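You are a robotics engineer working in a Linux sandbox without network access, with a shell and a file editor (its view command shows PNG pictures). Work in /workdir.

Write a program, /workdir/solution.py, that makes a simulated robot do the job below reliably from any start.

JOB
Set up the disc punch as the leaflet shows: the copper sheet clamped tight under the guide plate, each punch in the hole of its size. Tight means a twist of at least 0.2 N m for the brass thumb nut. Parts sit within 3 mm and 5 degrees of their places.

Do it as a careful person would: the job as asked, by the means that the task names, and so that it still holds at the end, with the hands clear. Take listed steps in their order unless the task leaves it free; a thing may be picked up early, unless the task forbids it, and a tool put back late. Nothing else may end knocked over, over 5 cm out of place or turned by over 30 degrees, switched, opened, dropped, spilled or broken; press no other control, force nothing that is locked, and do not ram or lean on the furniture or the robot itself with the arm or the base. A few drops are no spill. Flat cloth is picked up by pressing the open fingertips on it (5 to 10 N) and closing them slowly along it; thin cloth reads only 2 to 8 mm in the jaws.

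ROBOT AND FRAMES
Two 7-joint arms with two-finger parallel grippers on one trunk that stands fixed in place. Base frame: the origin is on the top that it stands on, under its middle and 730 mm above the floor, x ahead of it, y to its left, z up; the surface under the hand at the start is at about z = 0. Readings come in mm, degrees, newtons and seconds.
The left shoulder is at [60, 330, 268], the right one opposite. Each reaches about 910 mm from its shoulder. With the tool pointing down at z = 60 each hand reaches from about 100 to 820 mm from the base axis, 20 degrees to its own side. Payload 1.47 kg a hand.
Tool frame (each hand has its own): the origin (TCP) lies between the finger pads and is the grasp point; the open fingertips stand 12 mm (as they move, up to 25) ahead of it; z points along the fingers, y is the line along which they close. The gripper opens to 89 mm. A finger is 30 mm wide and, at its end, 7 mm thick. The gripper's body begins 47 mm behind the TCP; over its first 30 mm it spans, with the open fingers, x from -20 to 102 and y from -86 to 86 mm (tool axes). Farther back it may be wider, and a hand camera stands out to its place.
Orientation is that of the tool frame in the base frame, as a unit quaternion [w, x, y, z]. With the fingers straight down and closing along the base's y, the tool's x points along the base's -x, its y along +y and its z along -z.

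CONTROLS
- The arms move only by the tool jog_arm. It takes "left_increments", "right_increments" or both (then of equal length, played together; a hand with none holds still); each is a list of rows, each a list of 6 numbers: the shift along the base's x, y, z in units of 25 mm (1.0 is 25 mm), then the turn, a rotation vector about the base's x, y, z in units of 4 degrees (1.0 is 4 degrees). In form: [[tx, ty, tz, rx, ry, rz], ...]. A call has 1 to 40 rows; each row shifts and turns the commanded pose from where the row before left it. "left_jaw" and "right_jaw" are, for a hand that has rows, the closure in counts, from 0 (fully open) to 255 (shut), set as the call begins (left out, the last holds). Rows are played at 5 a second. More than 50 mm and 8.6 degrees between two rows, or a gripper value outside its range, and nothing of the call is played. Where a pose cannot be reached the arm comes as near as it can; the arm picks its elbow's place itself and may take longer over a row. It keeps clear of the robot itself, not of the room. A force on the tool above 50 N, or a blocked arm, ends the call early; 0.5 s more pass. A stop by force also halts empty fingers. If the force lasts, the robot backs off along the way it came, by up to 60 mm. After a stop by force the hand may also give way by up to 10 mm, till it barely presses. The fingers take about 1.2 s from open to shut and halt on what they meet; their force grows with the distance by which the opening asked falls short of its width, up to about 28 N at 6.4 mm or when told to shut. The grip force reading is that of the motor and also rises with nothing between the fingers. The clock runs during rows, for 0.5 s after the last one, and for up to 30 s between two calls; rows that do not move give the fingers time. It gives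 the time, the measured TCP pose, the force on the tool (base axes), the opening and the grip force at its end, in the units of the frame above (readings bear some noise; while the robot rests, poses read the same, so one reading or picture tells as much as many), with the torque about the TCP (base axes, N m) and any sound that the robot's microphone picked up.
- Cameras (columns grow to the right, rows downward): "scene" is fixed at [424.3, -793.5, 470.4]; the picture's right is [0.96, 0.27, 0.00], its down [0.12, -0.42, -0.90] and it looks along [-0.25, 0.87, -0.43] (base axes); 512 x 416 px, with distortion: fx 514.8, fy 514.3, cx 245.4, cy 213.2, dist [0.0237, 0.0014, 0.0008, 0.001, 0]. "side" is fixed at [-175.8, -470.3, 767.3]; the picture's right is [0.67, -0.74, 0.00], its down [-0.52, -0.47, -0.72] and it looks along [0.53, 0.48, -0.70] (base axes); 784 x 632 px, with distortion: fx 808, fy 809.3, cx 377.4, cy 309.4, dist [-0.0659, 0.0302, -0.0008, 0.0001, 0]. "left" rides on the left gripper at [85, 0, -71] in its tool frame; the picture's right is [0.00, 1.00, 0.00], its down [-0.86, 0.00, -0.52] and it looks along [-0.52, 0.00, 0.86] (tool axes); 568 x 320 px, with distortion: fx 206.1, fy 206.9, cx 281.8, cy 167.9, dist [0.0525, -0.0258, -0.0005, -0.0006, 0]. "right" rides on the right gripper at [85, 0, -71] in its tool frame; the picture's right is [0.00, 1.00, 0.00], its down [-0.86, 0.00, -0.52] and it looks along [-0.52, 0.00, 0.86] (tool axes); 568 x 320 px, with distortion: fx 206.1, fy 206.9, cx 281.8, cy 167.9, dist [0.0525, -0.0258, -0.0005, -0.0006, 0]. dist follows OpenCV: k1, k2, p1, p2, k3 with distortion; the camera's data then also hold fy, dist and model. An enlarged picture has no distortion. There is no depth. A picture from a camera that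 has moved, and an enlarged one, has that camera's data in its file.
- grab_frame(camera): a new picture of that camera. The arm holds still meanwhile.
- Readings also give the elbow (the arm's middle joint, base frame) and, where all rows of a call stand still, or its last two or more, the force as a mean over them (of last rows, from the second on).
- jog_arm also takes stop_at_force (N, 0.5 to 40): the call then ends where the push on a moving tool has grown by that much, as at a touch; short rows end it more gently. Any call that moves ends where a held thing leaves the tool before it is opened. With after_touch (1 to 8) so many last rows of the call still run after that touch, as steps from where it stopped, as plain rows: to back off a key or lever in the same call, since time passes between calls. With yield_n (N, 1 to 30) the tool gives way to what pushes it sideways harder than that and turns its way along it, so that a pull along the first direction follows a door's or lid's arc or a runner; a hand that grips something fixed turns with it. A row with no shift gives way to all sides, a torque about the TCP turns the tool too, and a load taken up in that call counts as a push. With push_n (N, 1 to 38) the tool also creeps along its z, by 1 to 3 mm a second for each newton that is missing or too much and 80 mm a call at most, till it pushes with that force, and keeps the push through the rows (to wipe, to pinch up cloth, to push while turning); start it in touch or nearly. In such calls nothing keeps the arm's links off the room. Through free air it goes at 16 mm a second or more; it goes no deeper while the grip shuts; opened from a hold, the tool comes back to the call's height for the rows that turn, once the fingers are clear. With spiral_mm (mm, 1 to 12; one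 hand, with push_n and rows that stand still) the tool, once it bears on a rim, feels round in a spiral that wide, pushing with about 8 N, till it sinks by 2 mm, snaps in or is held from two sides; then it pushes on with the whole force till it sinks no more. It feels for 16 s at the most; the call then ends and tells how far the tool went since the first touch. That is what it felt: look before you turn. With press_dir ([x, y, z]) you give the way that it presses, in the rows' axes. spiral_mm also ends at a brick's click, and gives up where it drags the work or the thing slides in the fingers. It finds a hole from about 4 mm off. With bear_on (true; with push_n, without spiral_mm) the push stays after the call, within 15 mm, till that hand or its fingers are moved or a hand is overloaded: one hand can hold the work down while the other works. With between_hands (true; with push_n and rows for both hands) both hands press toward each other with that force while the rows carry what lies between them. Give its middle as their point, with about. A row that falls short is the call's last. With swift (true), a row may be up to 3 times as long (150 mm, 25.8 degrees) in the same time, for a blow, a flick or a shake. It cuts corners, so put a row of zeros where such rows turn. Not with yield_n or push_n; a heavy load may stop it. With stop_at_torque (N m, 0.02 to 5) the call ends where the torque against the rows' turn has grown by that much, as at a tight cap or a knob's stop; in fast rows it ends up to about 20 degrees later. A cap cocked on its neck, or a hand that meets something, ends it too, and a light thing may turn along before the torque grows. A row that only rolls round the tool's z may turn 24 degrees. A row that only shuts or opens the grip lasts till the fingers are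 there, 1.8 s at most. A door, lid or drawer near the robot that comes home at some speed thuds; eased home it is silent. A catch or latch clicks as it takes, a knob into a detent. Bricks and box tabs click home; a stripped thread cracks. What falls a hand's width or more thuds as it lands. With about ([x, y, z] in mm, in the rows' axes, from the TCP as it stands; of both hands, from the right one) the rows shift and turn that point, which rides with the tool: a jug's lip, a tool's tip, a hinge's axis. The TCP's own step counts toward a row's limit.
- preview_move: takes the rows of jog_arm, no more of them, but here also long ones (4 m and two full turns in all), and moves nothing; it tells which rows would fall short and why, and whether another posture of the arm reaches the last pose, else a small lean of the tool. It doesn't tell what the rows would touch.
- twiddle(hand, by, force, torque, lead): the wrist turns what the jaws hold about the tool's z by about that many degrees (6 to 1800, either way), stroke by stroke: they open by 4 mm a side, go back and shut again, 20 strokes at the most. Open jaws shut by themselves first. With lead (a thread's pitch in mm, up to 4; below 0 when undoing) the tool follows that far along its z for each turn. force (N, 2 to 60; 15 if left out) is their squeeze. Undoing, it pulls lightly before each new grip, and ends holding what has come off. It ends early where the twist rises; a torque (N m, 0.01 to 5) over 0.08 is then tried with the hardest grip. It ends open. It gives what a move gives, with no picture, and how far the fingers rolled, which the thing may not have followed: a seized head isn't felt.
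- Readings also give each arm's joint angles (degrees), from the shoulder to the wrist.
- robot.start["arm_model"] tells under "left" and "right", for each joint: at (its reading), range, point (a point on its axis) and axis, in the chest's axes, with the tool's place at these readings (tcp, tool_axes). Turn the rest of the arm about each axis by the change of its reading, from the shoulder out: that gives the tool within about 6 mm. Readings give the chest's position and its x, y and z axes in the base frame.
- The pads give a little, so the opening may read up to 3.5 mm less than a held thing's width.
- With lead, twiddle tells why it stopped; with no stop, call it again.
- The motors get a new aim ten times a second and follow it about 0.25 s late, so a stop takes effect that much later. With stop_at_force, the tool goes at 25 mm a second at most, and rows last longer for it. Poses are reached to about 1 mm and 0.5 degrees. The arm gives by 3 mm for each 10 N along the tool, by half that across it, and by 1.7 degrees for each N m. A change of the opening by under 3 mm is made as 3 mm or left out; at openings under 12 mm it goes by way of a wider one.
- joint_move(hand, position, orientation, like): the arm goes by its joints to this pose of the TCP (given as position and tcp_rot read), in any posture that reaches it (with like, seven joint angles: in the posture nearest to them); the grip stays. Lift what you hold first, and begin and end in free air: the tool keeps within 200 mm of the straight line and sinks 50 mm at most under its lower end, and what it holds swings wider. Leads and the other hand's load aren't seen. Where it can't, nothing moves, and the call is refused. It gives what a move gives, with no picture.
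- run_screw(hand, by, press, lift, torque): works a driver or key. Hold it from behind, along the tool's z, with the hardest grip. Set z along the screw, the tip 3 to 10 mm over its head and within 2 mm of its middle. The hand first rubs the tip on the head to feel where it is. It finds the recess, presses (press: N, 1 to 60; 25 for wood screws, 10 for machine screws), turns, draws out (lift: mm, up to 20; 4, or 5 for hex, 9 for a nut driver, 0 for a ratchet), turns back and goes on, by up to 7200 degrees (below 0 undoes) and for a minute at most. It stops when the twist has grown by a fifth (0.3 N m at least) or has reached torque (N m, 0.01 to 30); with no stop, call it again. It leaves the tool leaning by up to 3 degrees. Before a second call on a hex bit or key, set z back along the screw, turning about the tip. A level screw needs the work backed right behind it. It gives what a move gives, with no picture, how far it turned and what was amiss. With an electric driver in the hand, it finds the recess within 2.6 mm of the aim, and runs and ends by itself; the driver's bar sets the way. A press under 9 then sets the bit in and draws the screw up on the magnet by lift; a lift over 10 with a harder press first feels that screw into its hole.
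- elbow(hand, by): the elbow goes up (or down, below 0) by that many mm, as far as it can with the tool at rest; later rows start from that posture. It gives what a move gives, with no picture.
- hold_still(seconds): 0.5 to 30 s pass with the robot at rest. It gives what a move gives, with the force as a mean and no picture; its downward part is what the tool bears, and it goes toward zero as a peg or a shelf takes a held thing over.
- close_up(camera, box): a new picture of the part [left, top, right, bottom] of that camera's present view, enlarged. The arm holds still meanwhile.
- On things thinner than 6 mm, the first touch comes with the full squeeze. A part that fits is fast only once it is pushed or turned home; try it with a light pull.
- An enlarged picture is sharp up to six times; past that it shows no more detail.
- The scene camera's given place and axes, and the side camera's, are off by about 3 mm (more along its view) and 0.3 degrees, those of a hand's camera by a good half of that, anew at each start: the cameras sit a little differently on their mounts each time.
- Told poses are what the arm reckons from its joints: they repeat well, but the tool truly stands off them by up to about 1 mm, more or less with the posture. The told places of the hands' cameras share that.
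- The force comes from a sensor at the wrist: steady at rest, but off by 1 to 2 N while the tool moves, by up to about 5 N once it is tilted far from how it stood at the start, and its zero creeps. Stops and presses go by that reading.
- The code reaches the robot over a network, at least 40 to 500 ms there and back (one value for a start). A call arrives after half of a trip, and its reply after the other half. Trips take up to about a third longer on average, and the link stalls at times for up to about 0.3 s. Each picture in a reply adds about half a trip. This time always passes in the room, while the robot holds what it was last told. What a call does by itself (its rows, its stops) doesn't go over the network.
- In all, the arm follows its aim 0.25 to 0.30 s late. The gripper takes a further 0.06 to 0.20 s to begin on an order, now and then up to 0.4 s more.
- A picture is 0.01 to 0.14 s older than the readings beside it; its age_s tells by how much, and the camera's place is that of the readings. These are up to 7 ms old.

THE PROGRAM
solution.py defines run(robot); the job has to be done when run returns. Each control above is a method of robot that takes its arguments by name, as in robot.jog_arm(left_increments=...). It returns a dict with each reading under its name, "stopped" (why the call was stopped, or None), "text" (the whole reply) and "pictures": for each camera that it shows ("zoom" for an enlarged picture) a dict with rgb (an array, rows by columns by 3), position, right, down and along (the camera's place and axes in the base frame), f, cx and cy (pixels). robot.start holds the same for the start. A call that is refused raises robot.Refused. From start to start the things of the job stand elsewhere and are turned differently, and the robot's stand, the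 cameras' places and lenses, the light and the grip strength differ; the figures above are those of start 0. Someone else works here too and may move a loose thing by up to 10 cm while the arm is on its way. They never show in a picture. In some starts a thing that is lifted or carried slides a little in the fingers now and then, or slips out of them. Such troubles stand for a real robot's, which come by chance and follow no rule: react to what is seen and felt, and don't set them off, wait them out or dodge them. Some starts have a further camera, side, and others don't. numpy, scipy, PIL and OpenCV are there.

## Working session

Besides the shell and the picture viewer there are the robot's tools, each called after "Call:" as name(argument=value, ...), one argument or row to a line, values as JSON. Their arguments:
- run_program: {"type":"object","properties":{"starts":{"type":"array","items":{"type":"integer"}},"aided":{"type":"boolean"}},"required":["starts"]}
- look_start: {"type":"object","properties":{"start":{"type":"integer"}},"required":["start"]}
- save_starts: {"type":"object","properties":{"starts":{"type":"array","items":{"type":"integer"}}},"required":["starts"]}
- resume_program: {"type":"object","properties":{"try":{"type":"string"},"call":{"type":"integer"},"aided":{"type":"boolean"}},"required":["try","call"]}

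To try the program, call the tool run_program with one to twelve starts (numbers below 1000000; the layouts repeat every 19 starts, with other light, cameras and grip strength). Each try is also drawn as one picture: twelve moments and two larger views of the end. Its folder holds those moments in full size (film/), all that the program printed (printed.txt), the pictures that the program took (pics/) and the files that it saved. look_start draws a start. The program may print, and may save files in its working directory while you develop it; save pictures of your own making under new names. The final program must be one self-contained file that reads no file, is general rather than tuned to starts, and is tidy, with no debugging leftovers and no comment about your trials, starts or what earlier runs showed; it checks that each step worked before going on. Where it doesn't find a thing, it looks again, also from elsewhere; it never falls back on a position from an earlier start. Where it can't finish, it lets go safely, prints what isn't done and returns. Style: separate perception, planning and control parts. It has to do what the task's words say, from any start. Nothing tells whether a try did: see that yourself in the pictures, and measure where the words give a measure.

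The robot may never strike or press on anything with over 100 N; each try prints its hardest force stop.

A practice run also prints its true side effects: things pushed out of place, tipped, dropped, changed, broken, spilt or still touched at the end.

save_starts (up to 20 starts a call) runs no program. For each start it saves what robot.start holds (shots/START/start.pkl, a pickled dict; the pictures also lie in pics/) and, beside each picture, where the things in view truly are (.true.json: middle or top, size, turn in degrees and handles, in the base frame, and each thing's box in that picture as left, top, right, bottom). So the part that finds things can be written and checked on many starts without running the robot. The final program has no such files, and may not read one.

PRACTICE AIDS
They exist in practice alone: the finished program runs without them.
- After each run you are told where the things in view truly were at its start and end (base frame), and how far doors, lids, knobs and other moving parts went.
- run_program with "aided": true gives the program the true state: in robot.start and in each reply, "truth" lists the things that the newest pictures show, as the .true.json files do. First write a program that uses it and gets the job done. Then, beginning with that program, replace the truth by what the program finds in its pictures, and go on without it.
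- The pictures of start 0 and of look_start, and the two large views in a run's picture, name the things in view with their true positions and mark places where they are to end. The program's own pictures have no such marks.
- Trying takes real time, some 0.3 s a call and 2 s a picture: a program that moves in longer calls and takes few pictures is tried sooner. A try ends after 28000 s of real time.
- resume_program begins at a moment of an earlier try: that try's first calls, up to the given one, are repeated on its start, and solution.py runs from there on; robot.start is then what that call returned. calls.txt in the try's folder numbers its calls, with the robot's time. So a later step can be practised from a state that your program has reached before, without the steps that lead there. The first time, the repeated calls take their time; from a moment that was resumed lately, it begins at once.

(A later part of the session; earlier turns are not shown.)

Call:
run_program(
  starts=[0,11],
  aided=true,
)

```text
start 0: the program ran to its end; ended at 1498 s after 895 calls; force stops 0; side effects: none; picture: runs/015_start0/film.png
truly, at the start (base frame, mm): copper sheet middle [225.0, 176.0, 17.0], turned -111.0 degrees; guide plate middle [318.0, 140.0, 21.0], turned -111.0 degrees; ten millimetre punch middle [283.0, -295.0, 35.0], turned -102.0 degrees; twelve millimetre punch middle [267.0, -365.0, 35.0], turned -102.0 degrees; fourteen millimetre punch middle [275.0, -330.0, 35.0], turned -102.0 degrees; sixteen millimetre punch middle [199.0, -30.0, 30.0], turned -5.0 degrees; nineteen millimetre punch middle [227.0, -77.0, 30.0], turned -67.0 degrees; twenty-two millimetre punch middle [349.0, 20.0, 30.0], turned -137.0 degrees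; twenty-five millimetre punch middle [402.0, -153.0, 30.0], turned 17.0 degrees; brass thumb nut middle [244.0, 17.0, 9.0], turned 138.0 degrees; brass thumb nut middle [402.0, 156.0, 9.0], turned -3.0 degrees; punch leaflet middle [532.0, -98.0, 133.0], turned -90.0 degrees; punch stand middle [302.0, -318.0, 10.0], turned -102.0 degrees; plate rest middle [271.0, 158.0, 8.0], turned -111.0 degrees; blue barrel bead middle [325.0, 303.0, 9.0], turned -90.0 degrees; green round bead middle [263.0, 302.0, 8.0], turned -90.0 degrees
truly, at the end (base frame, mm): copper sheet middle [228.0, 167.0, 17.0], turned -111.0 degrees; guide plate middle [318.0, 140.0, 21.0], turned -111.0 degrees; ten millimetre punch middle [283.0, -295.0, 35.0], turned -102.0 degrees; twelve millimetre punch middle [267.0, -365.0, 35.0], turned -102.0 degrees; fourteen millimetre punch middle [275.0, -330.0, 35.0], turned -102.0 degrees; sixteen millimetre punch middle [199.0, -30.0, 30.0], turned -5.0 degrees; nineteen millimetre punch middle [227.0, -77.0, 30.0], turned -67.0 degrees; twenty-two millimetre punch middle [349.0, 20.0, 30.0], turned -137.0 degrees; twenty-five millimetre punch middle [402.0, -153.0, 30.0], turned 17.0 degrees; brass thumb nut middle [244.0, 17.0, 9.0], turned 138.0 degrees; brass thumb nut middle [402.0, 156.0, 9.0], turned -3.0 degrees; punch leaflet middle [532.0, -98.0, 133.0], turned -90.0 degrees; punch stand middle [302.0, -318.0, 10.0], turned -102.0 degrees; plate rest middle [272.0, 158.0, 8.0], turned -111.0 degrees; blue t-shirt middle [288.0, -598.0, 27.0], its own corners (two of the hem, then the upper outer ends) [[337.0, -543.0, 39.0], [338.0, -694.0, 6.0], [192.0, -613.0, 5.0], [320.0, -524.0, 31.0]], the middle of its top edge [333.0, -532.0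, 6.0], 25% lying open; shirt tray middle [190.0, -606.0, 20.0], turned -90.0 degrees
[83] Setback: the fingers closed to 56.1 mm, which isn't the copper sheet.
[160] Setback: the copper sheet doesn't show in its place.
[220] Setback: the fingers closed to 56.1 mm, which isn't the copper sheet.
[291] Setback: the copper sheet doesn't show in its place.
[351] Setback: the fingers closed to 55.5 mm, which isn't the copper sheet.
[408] Setback: the fingers closed to 56.1 mm, which isn't the copper sheet.
[465] Setback: the fingers closed to 54.0 mm, which isn't the copper sheet.
[525] Setback: the fingers closed to 55.2 mm, which isn't the copper sheet.
[585] Setback: the fingers closed to 54.3 mm, which isn't the copper sheet.
[645] Setback: the fingers closed to 56.1 mm, which isn't the copper sheet.
[705] Setback: the fingers closed to 56.1 mm, which isn't the copper sheet.
[764] Setback: the fingers closed to 54.9 mm, which isn't the copper sheet.
[824] Setback: the fingers closed to 54.3 mm, which isn't the copper sheet.
[894] Setback: the copper sheet doesn't show in its place.
[895] Stopped, since there were too many setbacks. Not done: put on the copper sheet, put on the guide plate, put on the thumb nut, put on the thumb nut, put on the 25 mm punch, put on the 22 mm punch, put on the 19 mm punch, put on the 16 mm punch, put on the 14 mm punch, put on the 12 mm punch, put on the 10 mm punch, tighten the nuts.
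[895] cpu 76s

start 11: the program ran to its end; ended at 1391 s after 785 calls; force stops 0; side effects: none; picture: runs/015_start11/film.png
truly, at the start (base frame, mm): copper sheet middle [162.0, 174.0, 17.0], turned -82.0 degrees; guide plate middle [261.0, 188.0, 21.0], turned -82.0 degrees; ten millimetre punch middle [203.0, -285.0, 35.0], turned -85.0 degrees; twelve millimetre punch middle [209.0, -357.0, 35.0], turned -85.0 degrees; fourteen millimetre punch middle [206.0, -321.0, 35.0], turned -85.0 degrees; sixteen millimetre punch middle [344.0, -113.0, 30.0], turned -92.0 degrees; nineteen millimetre punch middle [161.0, -51.0, 30.0], turned -96.0 degrees; twenty-two millimetre punch middle [143.0, -276.0, 30.0], turned -152.0 degrees; twenty-five millimetre punch middle [204.0, -167.0, 30.0], turned -25.0 degrees; brass thumb nut middle [83.0, -131.0, 9.0], turned 167.0 degrees; brass thumb nut middle [346.0, -336.0, 9.0], turned -13.0 degrees; punch leaflet middle [482.0, -48.0, 133.0], turned -90.0 degrees; blue t-shirt middle [238.0, -548.0, 27.0], its own corners (two of the hem, then the upper outer ends) [[286.0, -493.0, 39.0], [288.0, -644.0, 6.0], [142.0, -563.0, 5.0], [269.0, -474.0, 31.0]], the middle of its top edge [283.0, -482.0, 6.0], 25% lying open; shirt tray middle [140.0, -556.0, 20.0], turned -90.0 degrees; plate rest middle [211.0, 181.0, 8.0], turned -82.0 degrees; punch stand middle [228.0, -301.0, 10.0], turned -85.0 degrees
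truly, at the end (base frame, mm): copper sheet middle [162.0, 174.0, 17.0], turned -82.0 degrees; guide plate middle [261.0, 188.0, 21.0], turned -82.0 degrees; ten millimetre punch middle [203.0, -285.0, 35.0], turned -85.0 degrees; twelve millimetre punch middle [209.0, -357.0, 35.0], turned -85.0 degrees; fourteen millimetre punch middle [206.0, -321.0, 35.0], turned -85.0 degrees; sixteen millimetre punch middle [344.0, -113.0, 30.0], turned -92.0 degrees; nineteen millimetre punch middle [161.0, -51.0, 30.0], turned -96.0 degrees; twenty-two millimetre punch middle [143.0, -276.0, 30.0], turned -152.0 degrees; twenty-five millimetre punch middle [204.0, -167.0, 30.0], turned -25.0 degrees; brass thumb nut middle [83.0, -131.0, 9.0], turned 167.0 degrees; brass thumb nut middle [346.0, -336.0, 9.0], turned -13.0 degrees; plate rest middle [211.0, 181.0, 8.0], turned -82.0 degrees; silver spacer bead middle [151.0, 348.0, 5.0], turned -90.0 degrees; green round bead middle [213.0, 351.0, 8.0], turned -90.0 degrees; blue barrel bead middle [275.0, 353.0, 9.0], turned -90.0 degrees; black drum bead middle [150.0, 408.0, 7.0], turned -90.0 degrees
[80] Setback: the right hand didn't get where it should: it fell short.
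[134] Setback: the right hand didn't get where it should: it fell short.
[189] Setback: the right hand didn't get where it should: it fell short.
[243] Setback: the right hand didn't get where it should: it fell short.
[297] Setback: the right hand didn't get where it should: it fell short.
[351] Setback: the right hand didn't get where it should: it fell short.
[405] Setback: the right hand didn't get where it should: it fell short.
[459] Setback: the right hand didn't get where it should: it fell short.
[513] Setback: the right hand didn't get where it should: it fell short.
[567] Setback: the right hand didn't get where it should: it fell short.
[621] Setback: the right hand didn't get where it should: it fell short.
[675] Setback: the right hand didn't get where it should: it fell short.
[729] Setback: the right hand didn't get where it should: it fell short.
[784] Setback: the right hand didn't get where it should: it fell short.
[785] Stopped, since there were too many setbacks. Not done: put on the copper sheet, put on the guide plate, put on the thumb nut, put on the thumb nut, put on the 25 mm punch, put on the 22 mm punch, put on the 19 mm punch, put on the 16 mm punch, put on the 14 mm punch, put on the 12 mm punch, put on the 10 mm punch, tighten the nuts.
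[785] cpu 69s
```

```bash
cd /workdir && wc -l src/*.py dev/*.py && ls runs | tail -8
```

```text
   98 src/00_head.py
  173 src/10_kit.py
  300 src/20_see.py
  125 src/30_find.py
  355 src/40_plan.py
  141 src/50_arm.py
  381 src/60_job.py
   19 dev/col.py
   22 dev/geo.py
   52 dev/geo2.py
   67 dev/harness.py
   65 dev/lib0.py
   14 dev/list_truth.py
   13 dev/look1.py
   36 dev/survey0.py
   14 dev/t_common.py
   26 dev/t_mount.py
   13 dev/t_plan.py
   21 dev/t_survey.py
   19 dev/tile.py
 1954 total
014_start14
014_start16
014_start2
014_start4
014_start6
014_start8
015_start0
015_start11
```

```bash
cd /workdir && cat src/00_head.py src/10_kit.py src/20_see.py
```

```text
"""Sets up the disc punch: sheet, guide plate, two thumb nuts, seven punches.

Lengths are in mm and angles in degrees. A pose is a 4 x 4 matrix in the base frame.
"""
import copy
import itertools
from collections import Counter
from dataclasses import dataclass, field
from functools import cache, cached_property

import cv2
import numpy as np
from scipy import ndimage
from scipy.spatial.transform import Rotation

# ======================================================================================
# Geometry
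# ======================================================================================

UP = np.array([0.0, 0.0, 1.0])
ONES = np.ones(3, np.float32)


def pose(at=(0, 0, 0), turn=(0, 0, 0)):
    """The pose at a point, turned by a rotation vector."""
    result = np.eye(4)
    result[:3, :3] = Rotation.from_rotvec(np.array(turn, float), degrees=True).as_matrix()
    result[:3, 3] = at
    return result


def level(at, yaw=0.0):
    return pose(at, (0, 0, yaw))


def shifted(frame, shift):
    result = frame.copy()
    result[:3, 3] += shift
    return result


def apply(frame, points):
    return np.asarray(points) @ frame[:3, :3].T + frame[:3, 3]


def inverse(frame):
    return np.linalg.inv(frame)


def origin(frame):
    return frame[:3, 3]


def turn_of(frame):
    return Rotation.from_matrix(frame[:3, :3]).as_rotvec(degrees=True)


def bearing(vector):
    return float(np.degrees(np.arctan2(vector[1], vector[0])))


def yaw_of(frame):
    return bearing(frame[:, 0])


def tilt_of(frame):
    return float(np.degrees(np.arccos(np.clip(frame[2, 2], -1, 1))))


def direction(degrees):
    return np.array([np.cos(np.radians(degrees)), np.sin(np.radians(degrees)), 0.0])


def wrapped(degrees):
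    return (degrees + 180) % 360 - 180


def length(vectors):
    return np.linalg.norm(vectors, axis=-1)


def unit(vectors):
    return vectors / (length(vectors)[..., None] + 1e-9)


def tool_pose(at, heading, pitch=0.0, roll=0.0):
    """Fingers down, with the hand camera looking along the heading; pitch raises the camera."""
    return level(at, heading) @ pose(turn=(0, 180, 0)) @ pose(turn=(roll, pitch, 0))


def tool_angles(frame):
    """Heading, pitch and roll of a tool pose."""
    quaternion = Rotation.from_matrix(frame[:3, :3] * [-1, 1, -1]).as_quat()
    heading = wrapped(2 * np.degrees(np.arctan2(quaternion[2], quaternion[3])))
    roll, pitch, _ = turn_of(inverse(tool_pose((0, 0, 0), heading)) @ frame)
    return heading, pitch, roll


# ======================================================================================
# The kit. A shape's frame lies in the middle of its top face, with z up.
#
# An outline is an array with one row for each edge point: the point, the edge's direction,
# and 1 where the side to the left of that direction is known to be the darker one.
# ======================================================================================


def line(start, end, dark=0, count=24):
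    start, end = np.array(start, float), np.array(end, float)
    points = start + np.outer(np.linspace(0.06, 0.94, count), end - start)
    return np.c_[points, np.tile(unit(end - start), (count, 1)), np.full(count, dark)]


def arc(centre, radius, start=0.0, end=2 * np.pi, dark=0, count=24):
    angles = start + (end - start) * (np.arange(count) + 0.5) / count
    spokes = np.c_[np.cos(angles), np.sin(angles), np.zeros(count)]
    along = np.cross(UP, spokes) * np.sign(end - start)
    return np.c_[centre + radius * spokes, along, np.full(count, dark)]


class Cylinder:
    """The edges of an upright cylinder as an eye sees them."""

    def __init__(self, eye, radius):
        self.radius = radius
        middle = np.arctan2(eye[1], eye[0])
        half = np.arccos(min(0.999, radius / max(length(eye[:2]), 1e-6)))
        self.left, self.right = middle - half, middle + half

    def near_rim(self, z, **style):
        return arc(z * UP, self.radius, self.left, self.right, **style)

    def far_rim(self, z, **style):
        return arc(z * UP, self.radius, self.right, self.left + 2 * np.pi, **style)

    def sides(self, low, high, **style):
        left, right = (self.radius * direction(np.degrees(a)) for a in (self.left, self.right))
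        return np.vstack([line(right + low * UP, right + high * UP, **style),
                          line(left + high * UP, left + low * UP, **style)])


@dataclass(frozen=True)
class Slab:
    name: str
    length: float
    width: float
    height: float
    holes: tuple = ()

    def outline(self, eye):
        corners = np.array([[1, -1, 0], [1, 1, 0], [-1, 1, 0], [-1, -1, 0]])
        corners = corners * [self.length / 2, self.width / 2, 0]
        sides = [line(corners[i - 1], corners[i]) for i in range(4)]
        return np.vstack(sides + [arc((x, y, 0), r, dark=1) for x, y, r in self.holes])


@dataclass(frozen=True)
class Punch:
    width: int
    height = 60.0
    cap = 14.0
    bevel = 1.8

    @property
    def name(self):
        return f"{self.width} mm punch"

    def outline(self, eye):
        body = Cylinder(eye, self.width / 2)
        if eye[2] > 0:
            crown = body.far_rim(-self.bevel, dark=1)
        else:
            crown = arc(-self.bevel * UP, body.radius, body.right, body.left, dark=1)
        foot = body.near_rim if eye[2] > -self.height else body.far_rim
        return np.vstack([crown, body.near_rim(-self.cap, dark=1),
                          body.sides(-self.cap, -self.bevel, dark=1, count=6),
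                          body.sides(-self.height, -self.cap, count=14),
                          foot(-self.height, count=12)])


@dataclass(frozen=True)
class Nut:
    name = "thumb nut"
    width = 26.0
    height = 17.0
    head = 11.0
    hub = 16.0
    bore = 8.4

    def outline(self, eye):
        head = Cylinder(eye, self.width / 2)
        if eye[2] > -self.head / 2:
            face = [arc(0 * UP, head.radius, count=40), arc(0 * UP, self.bore / 2, dark=1),
                    head.near_rim(-self.head, count=16)]
        else:
            face = [arc(-self.head * UP, head.radius, count=30), head.near_rim(0, count=16),
                    arc(-self.height * UP, self.hub / 2, count=18),
                    arc(-self.height * UP, self.bore / 2, 2 * np.pi, 0, dark=1, count=16)]
        return np.vstack(face + [head.sides(-self.head, 0, count=4)])


# Along the plate, x runs to the right of someone who faces the red stripe, and y away from them.
HOLES = {25: (36.0, 11.5), 22: (-3.0, 11.5), 19: (-38.0, 11.5),
         16: (40.5, -16.0), 14: (12.0, -16.0), 12: (-15.0, -16.0), 10: (-40.5, -16.0)}
STUDS = ((-66.0, 0.0), (66.0, 0.0))
STUD_WIDTH, STUD_HEIGHT, THREAD_LEAD = 8.0, 28.0, 1.25

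DIE = Slab("die", 156, 56, 26, tuple((*at, size / 2 + 0.2) for size, at in HOLES.items()))
DIE_BASE = Slab("die base", 196, 74, 7)
SHEET = Slab("copper sheet", 118, 58, 1)
PLATE = Slab("guide plate", 156, 56, 11,
             tuple((*at, size / 2 + 1) for size, at in HOLES.items())
             + tuple((*at, 5.05) for at in STUDS))
NUT = Nut()
PUNCHES = {size: Punch(size) for size in HOLES}
REST = Slab("plate rest", 84, 174, 16)
STAND = Slab("punch stand", 152, 96, 20)
LEAFLET_WIDTH, LEAFLET_HEIGHT, LEAFLET_DEPTH = 420.0, 265.0, 193.0


@dataclass
class Solid:
    """A box or a cylinder, given by the pose of its middle and its half sizes."""

    pose: np.ndarray
    half: tuple
    round: bool = False

    def distance(self, points):
        local = np.abs((points - origin(self.pose)) @ self.pose[:3, :3])
        if self.round:
            local[..., 0], local[..., 1] = length(local[..., :2]), 0
        excess = local - self.half
        return length(np.maximum(excess, 0)) + np.minimum(excess.max(axis=-1), 0)


@dataclass(eq=False)
class Part:
    shape: object
    pose: np.ndarray
    quality: float = 0.0

    @property
    def top(self):
        return origin(self.pose)

    @property
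    def middle(self):
        return apply(self.pose, -self.shape.height / 2 * UP)

    @property
    def solid(self):
        shape, slab = self.shape, isinstance(self.shape, Slab)
        size = np.array([shape.length if slab else shape.width, shape.width, shape.height])
        return Solid(shifted(self.pose, self.middle - self.top), size / 2, round=not slab)

    @property
    def bottom(self):
        """The height of the lowest point."""
        solid, rise = self.solid, np.abs(self.pose[2, :3])
        if solid.round:
            rise = np.array([length(rise[:2]), 0, rise[2]])
        return self.middle[2] - rise @ solid.half


def symmetries(shape):
    """The turns about its axis that leave a shape as it is."""
    if shape is PLATE:
        return (0,)
    return (0, 180) if shape is SHEET else range(0, 360, 15)


# ======================================================================================
# Perception
# ======================================================================================


class HandCamera:
    """A camera on a gripper. Its mount is corrected once it has been calibrated."""

    FOCAL, CENTRE, SIZE = np.array([206.1, 206.9]), np.array([281.8, 167.9]), np.array([568, 320])
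    NOMINAL = pose((85.25, 0, -71), (0, -31.14, 0)) @ level((0, 0, 0), 90)

    def __init__(self):
        self.mount = self.NOMINAL

    def box_around(self, tool, point, radius):
        """The part of the camera's frame that shows a ball about the point."""
        local = apply(inverse(tool @ self.mount), point)
        half = self.FOCAL[1] * radius * length(local) / local[2] ** 2
        half = np.clip(half / self.SIZE[1], 1 / 12, 1 / 2) * self.SIZE
        middle = np.clip(self.CENTRE + self.FOCAL * local[:2] / local[2], half, self.SIZE - half)
        return [int(edge) for edge in (*(middle - half), *(middle + half))]


class View:
    """An enlarged picture, and where the tool stood when it was taken."""

    def __init__(self, picture, camera, tool):
        self.rgb = cv2.GaussianBlur(picture["rgb"].astype(np.float32), (0, 0), 0.8)
        self.focal, self.centre = picture["f"], np.array([picture["cx"], picture["cy"]])
        self.camera, self.tool = camera, tool

    @property
    def pose(self):
        return self.tool @ self.camera.mount

    def from_tool(self):
        """The same view with the tool's frame in place of the base frame."""
        view = copy.copy(self)
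        view.tool = np.eye(4)
        return view

    def pixels(self, local):
        return self.centre + self.focal * local[..., :2] / np.maximum(local[..., 2:], 1.0)

    def project(self, points):
        return self.pixels(apply(inverse(self.pose), points))

    def inside(self, pixels):
        return ((pixels >= 1) & (pixels <= np.array(self.rgb.shape[1::-1]) - 2)).all(axis=-1)

    def shows(self, point):
        return self.inside(self.project(point))

    def scale(self, point):
        """Pixels for each mm at the point."""
        return self.focal / max(apply(inverse(self.pose), point)[2], 20.0)

    def colours(self, pixels):
        return cv2.remap(self.rgb, pixels.astype(np.float32), None, cv2.INTER_LINEAR,
                         borderMode=cv2.BORDER_REPLICATE)

    def trace(self, outline, frame):
        """The rows of an outline that fall in the picture, their pixels and their normals."""
        to_camera = inverse(self.pose) @ frame
        rows = outline(origin(inverse(to_camera)))
        rows = rows[self.inside(self.pixels(apply(to_camera, rows[:, :3])))]
        pixels = self.pixels(apply(to_camera, rows[:, :3]))
        along = unit(self.pixels(apply(to_camera, rows[:, :3] + 0.1 * rows[:, 3:6])) - pixels)
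        return rows, pixels, along[:, ::-1] * [-1, 1]

    @cached_property
    def relative(self):
        """Colours as shares of the picture's middle colour, which takes out light and cast."""
        return (self.rgb + 2) / np.median(self.rgb[::4, ::4] + 2, axis=(0, 1))

    @cached_property
    def black(self):
        tone = 1.75 * self.relative[..., 0] - 0.75 * self.relative[..., 2]
        stroke = 2 * int(self.focal / 250) + 3
        brush = cv2.getStructuringElement(cv2.MORPH_ELLIPSE, (stroke, stroke))
        return ramp(cv2.morphologyEx(tone, cv2.MORPH_OPEN, brush), 0.8, 0.35)

    @cached_property
    def brass(self):
        glare = 0.5 * ramp(self.rgb[..., 1], 180, 220)
        return np.maximum(ramp(self.relative[..., 2] / self.relative[..., 1], 0.72, 0.56), glare)

    @cached_property
    def copper(self):
        glare = 0.5 * ramp(self.rgb[..., 0], 215, 245)
        return np.maximum(ramp(self.relative[..., 0] / self.relative[..., 1], 1.18, 1.36), glare)

    @cached_property
    def pale(self):
        return np.log(self.relative[..., 2])


def ramp(values, zero, one):
    return np.clip((values - zero) / (one - zero), 0, 1).astype(np.float32)


class Chart:
    """A grid over the table, onto which views are drawn as if all stood at one height."""

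    def __init__(self, low, high, step):
        self.low, self.step = np.array(low[:2], float), step
        self.size = tuple(int(n) for n in (np.array(high[:2]) - self.low) / step + 1)

    @classmethod
    def around(cls, point, radius, step):
        return cls(point[:2] - radius, point[:2] + radius, step)

    def point(self, column, row, z):
        return np.r_[self.low + self.step * np.array([column, row]), z]

    def draw(self, view, image, z):
        to_camera = inverse(view.pose) @ pose(self.point(0, 0, z))
        lens = np.array([[view.focal, 0, view.centre[0]], [0, view.focal, view.centre[1]], UP])
        warp = lens @ (to_camera[:3, [0, 1, 3]] * [self.step, self.step, 1])
        return cv2.warpPerspective(image, warp, self.size, borderValue=np.nan,
                                   flags=cv2.INTER_LINEAR | cv2.WARP_INVERSE_MAP)

    def merge(self, views, feature, z, doubt=0.0):
        """The views' mean of a feature, less doubt times their spread; 0 where under two see it."""
        layers = np.array([self.draw(view, getattr(view, feature), z) for view in views])
        count = np.isfinite(layers).sum(axis=0)
        layers = np.nan_to_num(layers, copy=False)
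        mean = layers.sum(axis=0) / np.maximum(count, 1)
        spread = np.sqrt(np.maximum((layers ** 2).sum(axis=0) / np.maximum(count, 1) - mean ** 2, 0))
        return np.where(count >= 2, mean - doubt * spread, 0).astype(np.float32)


def find_spots(views, feature, chart, heights, least):
    """Small lumps of a colour on which the views agree: (strength, point), strongest first."""
    def blurred(layer, sigma):
        return cv2.GaussianBlur(layer, (0, 0), sigma / chart.step)

    layers = (np.maximum(chart.merge(views, feature, z, doubt=0.8), 0) for z in heights)
    volume = np.array([blurred(layer, 4.5) - blurred(layer, 18) for layer in layers])
    volume = ndimage.gaussian_filter1d(volume, 0.7, axis=0, mode="nearest")
    window = 2 * int(9 / chart.step) + 1
    peaks = (volume == ndimage.maximum_filter(volume, (9, window, window))) & (volume > least)
    spots = [(volume[k, row, column], chart.point(column, row, heights[k]))
             for k, row, column in np.argwhere(peaks)]
    return sorted(spots, key=lambda spot: -spot[0])


def stencil(slab, margin, step):
    """The slab from above, as 1 on 0."""
    x, y = np.meshgrid(*(step * np.arange(-n, n + 1) for n in
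                         (int((side / 2 + margin) / step) for side in (slab.length, slab.width))))
    depth = np.minimum(slab.length / 2 - abs(x), slab.width / 2 - abs(y))
    for hole_x, hole_y, radius in slab.holes:
        depth = np.minimum(depth, np.hypot(x - hole_x, y - hole_y) - radius)
    return ramp(depth, -step, step)


def find_pattern(chart, layer, pattern, z, yaws, count):
    """The poses at which a pattern is most like a chart's layer: (likeness, pose), best first."""
    side = int(np.hypot(*chart.size))
    found = []
    for yaw in yaws:
        turn = cv2.getRotationMatrix2D(np.array(chart.size) / 2, float(yaw), 1)
        turn[:, 2] += (side - np.array(chart.size)) / 2
        turned = cv2.warpAffine(layer, turn, (side, side))
        turned[::2, ::2] += 0.2  # keeps featureless areas from scoring
        likeness = cv2.matchTemplate(turned, pattern, cv2.TM_CCOEFF_NORMED)
        for _ in range(count):
            _, best, _, corner = cv2.minMaxLoc(likeness)
            middle = np.r_[corner + (np.array(pattern.shape[::-1]) - 1) / 2, 1]
            found.append((best, level(chart.point(*cv2.invertAffineTransform(turn) @ middle, z), yaw)))
            cv2.circle(likeness, corner, int(50 / chart.step), -1, -1)
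    kept = []
    for best, frame in sorted(found, key=lambda match: -match[0]):
        if all(length(origin(frame) - origin(other)) > 50 for _, other in kept):
            kept.append((best, frame))
    return kept[:count]


@dataclass
class Edges:
    """Where a view shows edges near the points of an outline."""

    view: View
    points: np.ndarray
    normals: np.ndarray
    pixels: np.ndarray
    weights: np.ndarray

    @classmethod
    def find(cls, view, outline, frame, reach):
        """Searches up to reach mm to both sides of the outline."""
        rows, pixels, normals = view.trace(outline, frame)
        points, dark = rows[:, :3], rows[:, 6:] > 0
        if not len(rows):
            return cls(view, points, normals, pixels, np.zeros(0))
        span = max(3, round(reach * view.scale(origin(frame))))
        offsets = np.arange(-span - 2, span + 3)
        colours = view.colours(pixels[:, None] + normals[:, None] * offsets[:, None])
        change = colours[:, 2:] - colours[:, :-2]
        strength = length(change) / (colours.mean(axis=(1, 2)) + 30)[:, None]
        strength[dark & (change.sum(axis=2) < 0)] *= 0.1
        before, here, after = strength[:, :-2], strength[:, 1:-1], strength[:, 2:]
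        offsets = offsets[2:-2]
        merit = np.sqrt(here) * np.exp(-0.7 * (offsets / span) ** 2) * (here >= before) * (here > after)
        best = np.arange(len(rows)), merit.argmax(axis=1)
        bend = np.minimum(before[best] - 2 * here[best] + after[best], -1e-6)
        shift = offsets[best[1]] + np.clip((before[best] - after[best]) / (2 * bend), -0.5, 0.5)
        weights = ramp(here[best], 0.03, 0.13) * (merit[best] > 0)
        return cls(view, points, normals, pixels + normals * shift[:, None], weights)

    def misses(self, frame, mount_error=np.eye(4)):
        """How far, in pixels, the edges lie from the outline at this pose."""
        local = apply(inverse(self.view.pose @ mount_error) @ frame, self.points)
        return ((self.view.pixels(local) - self.pixels) * self.normals).sum(axis=1)


def freedom(xy=5.0, z=0.0, tilt=0.0, yaw=0.0, mount=0.0):
    """How far a fit may be expected to change a pose (six numbers) and the camera's mount (six)."""
    return np.array([xy, xy, z, tilt, tilt, yaw] + [mount] * 3 + [mount / 10] * 3)


def fit(views, outline, frame, free, reaches=(3, 2, 1, 0.6)):
    """Lays an outline on the edges that the views show. Gives its pose and the mount's error."""
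    def decode(x):
        change = np.zeros(12)
        change[free > 0] = x * free[free > 0]
        moved = pose(origin(frame) + change[:3], change[3:6]) @ shifted(frame, -origin(frame))
        return moved, pose(change[6:9], change[9:])

    def misses(x):
        state = decode(x)
        return np.concatenate([each.misses(*state) for each in edges])

    x = np.zeros(np.count_nonzero(free))
    for reach in reaches:
        moved, error = decode(x)
        edges = [Edges.find(view, outline, view.pose @ inverse(view.pose @ error) @ moved, reach)
                 for view in views]
        trust = np.concatenate([each.weights for each in edges])
        tolerance = max(0.7, 0.4 * reach * np.mean([view.scale(origin(moved)) for view in views]))
        start = misses(x)
        slopes = np.array([misses(x + 1e-3 * axis) - start for axis in np.eye(len(x))]).T / 1e-3
        step = np.zeros_like(x)
        for width in tolerance * np.array([2, 1, 1]):
            weighted = slopes.T * trust / (width ** 2 + (start + slopes @ step) ** 2)
            step = -np.linalg.solve(weighted @ slopes + 4 * np.eye(len(x)), weighted @ start + 4 * x)
        x = x + step
    return decode(x)


def agreement(views, outline, frame):
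    """The share of an outline that lies on edges in the views."""
    found = total = 0.0
    for view in views:
        edges = Edges.find(view, outline, frame, 0.8)
        tolerance = max(1.2, 0.4 * view.scale(origin(frame)))
        found += edges.weights @ np.exp(-(edges.misses(frame) / tolerance) ** 2)
        total += len(edges.weights)
    return found / max(total, 60)


def fitted(views, shape, frame, free, reaches=(3, 2, 1, 0.6)):
    frame, _ = fit(views, shape.outline, frame, free, reaches)
    return Part(shape, frame, agreement(views, shape.outline, frame))


def lattice(radii, step):
    """Shifts on a grid that reaches so far along x, y and z."""
    axes = (step * np.arange(-round(radius / step), round(radius / step) + 1) for radius in radii)
    return np.array(list(itertools.product(*axes)))


def searched(views, shape, frame, radii, step):
    """The shape at that shift from a pose at which its outline has the most contrast."""
    shifts = lattice(radii, step)
    scores, count = np.zeros(len(shifts)), 0
    for view in views:
        rows, pixels, normals = view.trace(shape.outline, frame)
        if not len(rows):
            continue
        moves = view.project(origin(frame) + shifts) - view.project(origin(frame))
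        across = normals * max(1.0, 0.8 * step * view.scale(origin(frame)))
        outer, inner = (view.colours(moves[:, None] + (pixels + side * across)) for side in (1, -1))
        change = outer - inner
        contrast = np.where(rows[:, 6] > 0, change @ ONES, np.abs(change) @ ONES)
        contrast /= (outer + inner) @ ONES + 120
        scores += np.clip(contrast, 0, np.where(rows[:, 6] > 0, 0.2, 0.1)).sum(axis=1)
        count += len(rows)
    return Part(shape, shifted(frame, shifts[scores.argmax()]), scores.max() / max(count, 60))


def ranked(parts):
    return sorted(parts, key=lambda part: -part.quality)


def best_of(parts):
    return ranked(parts)[0]
```

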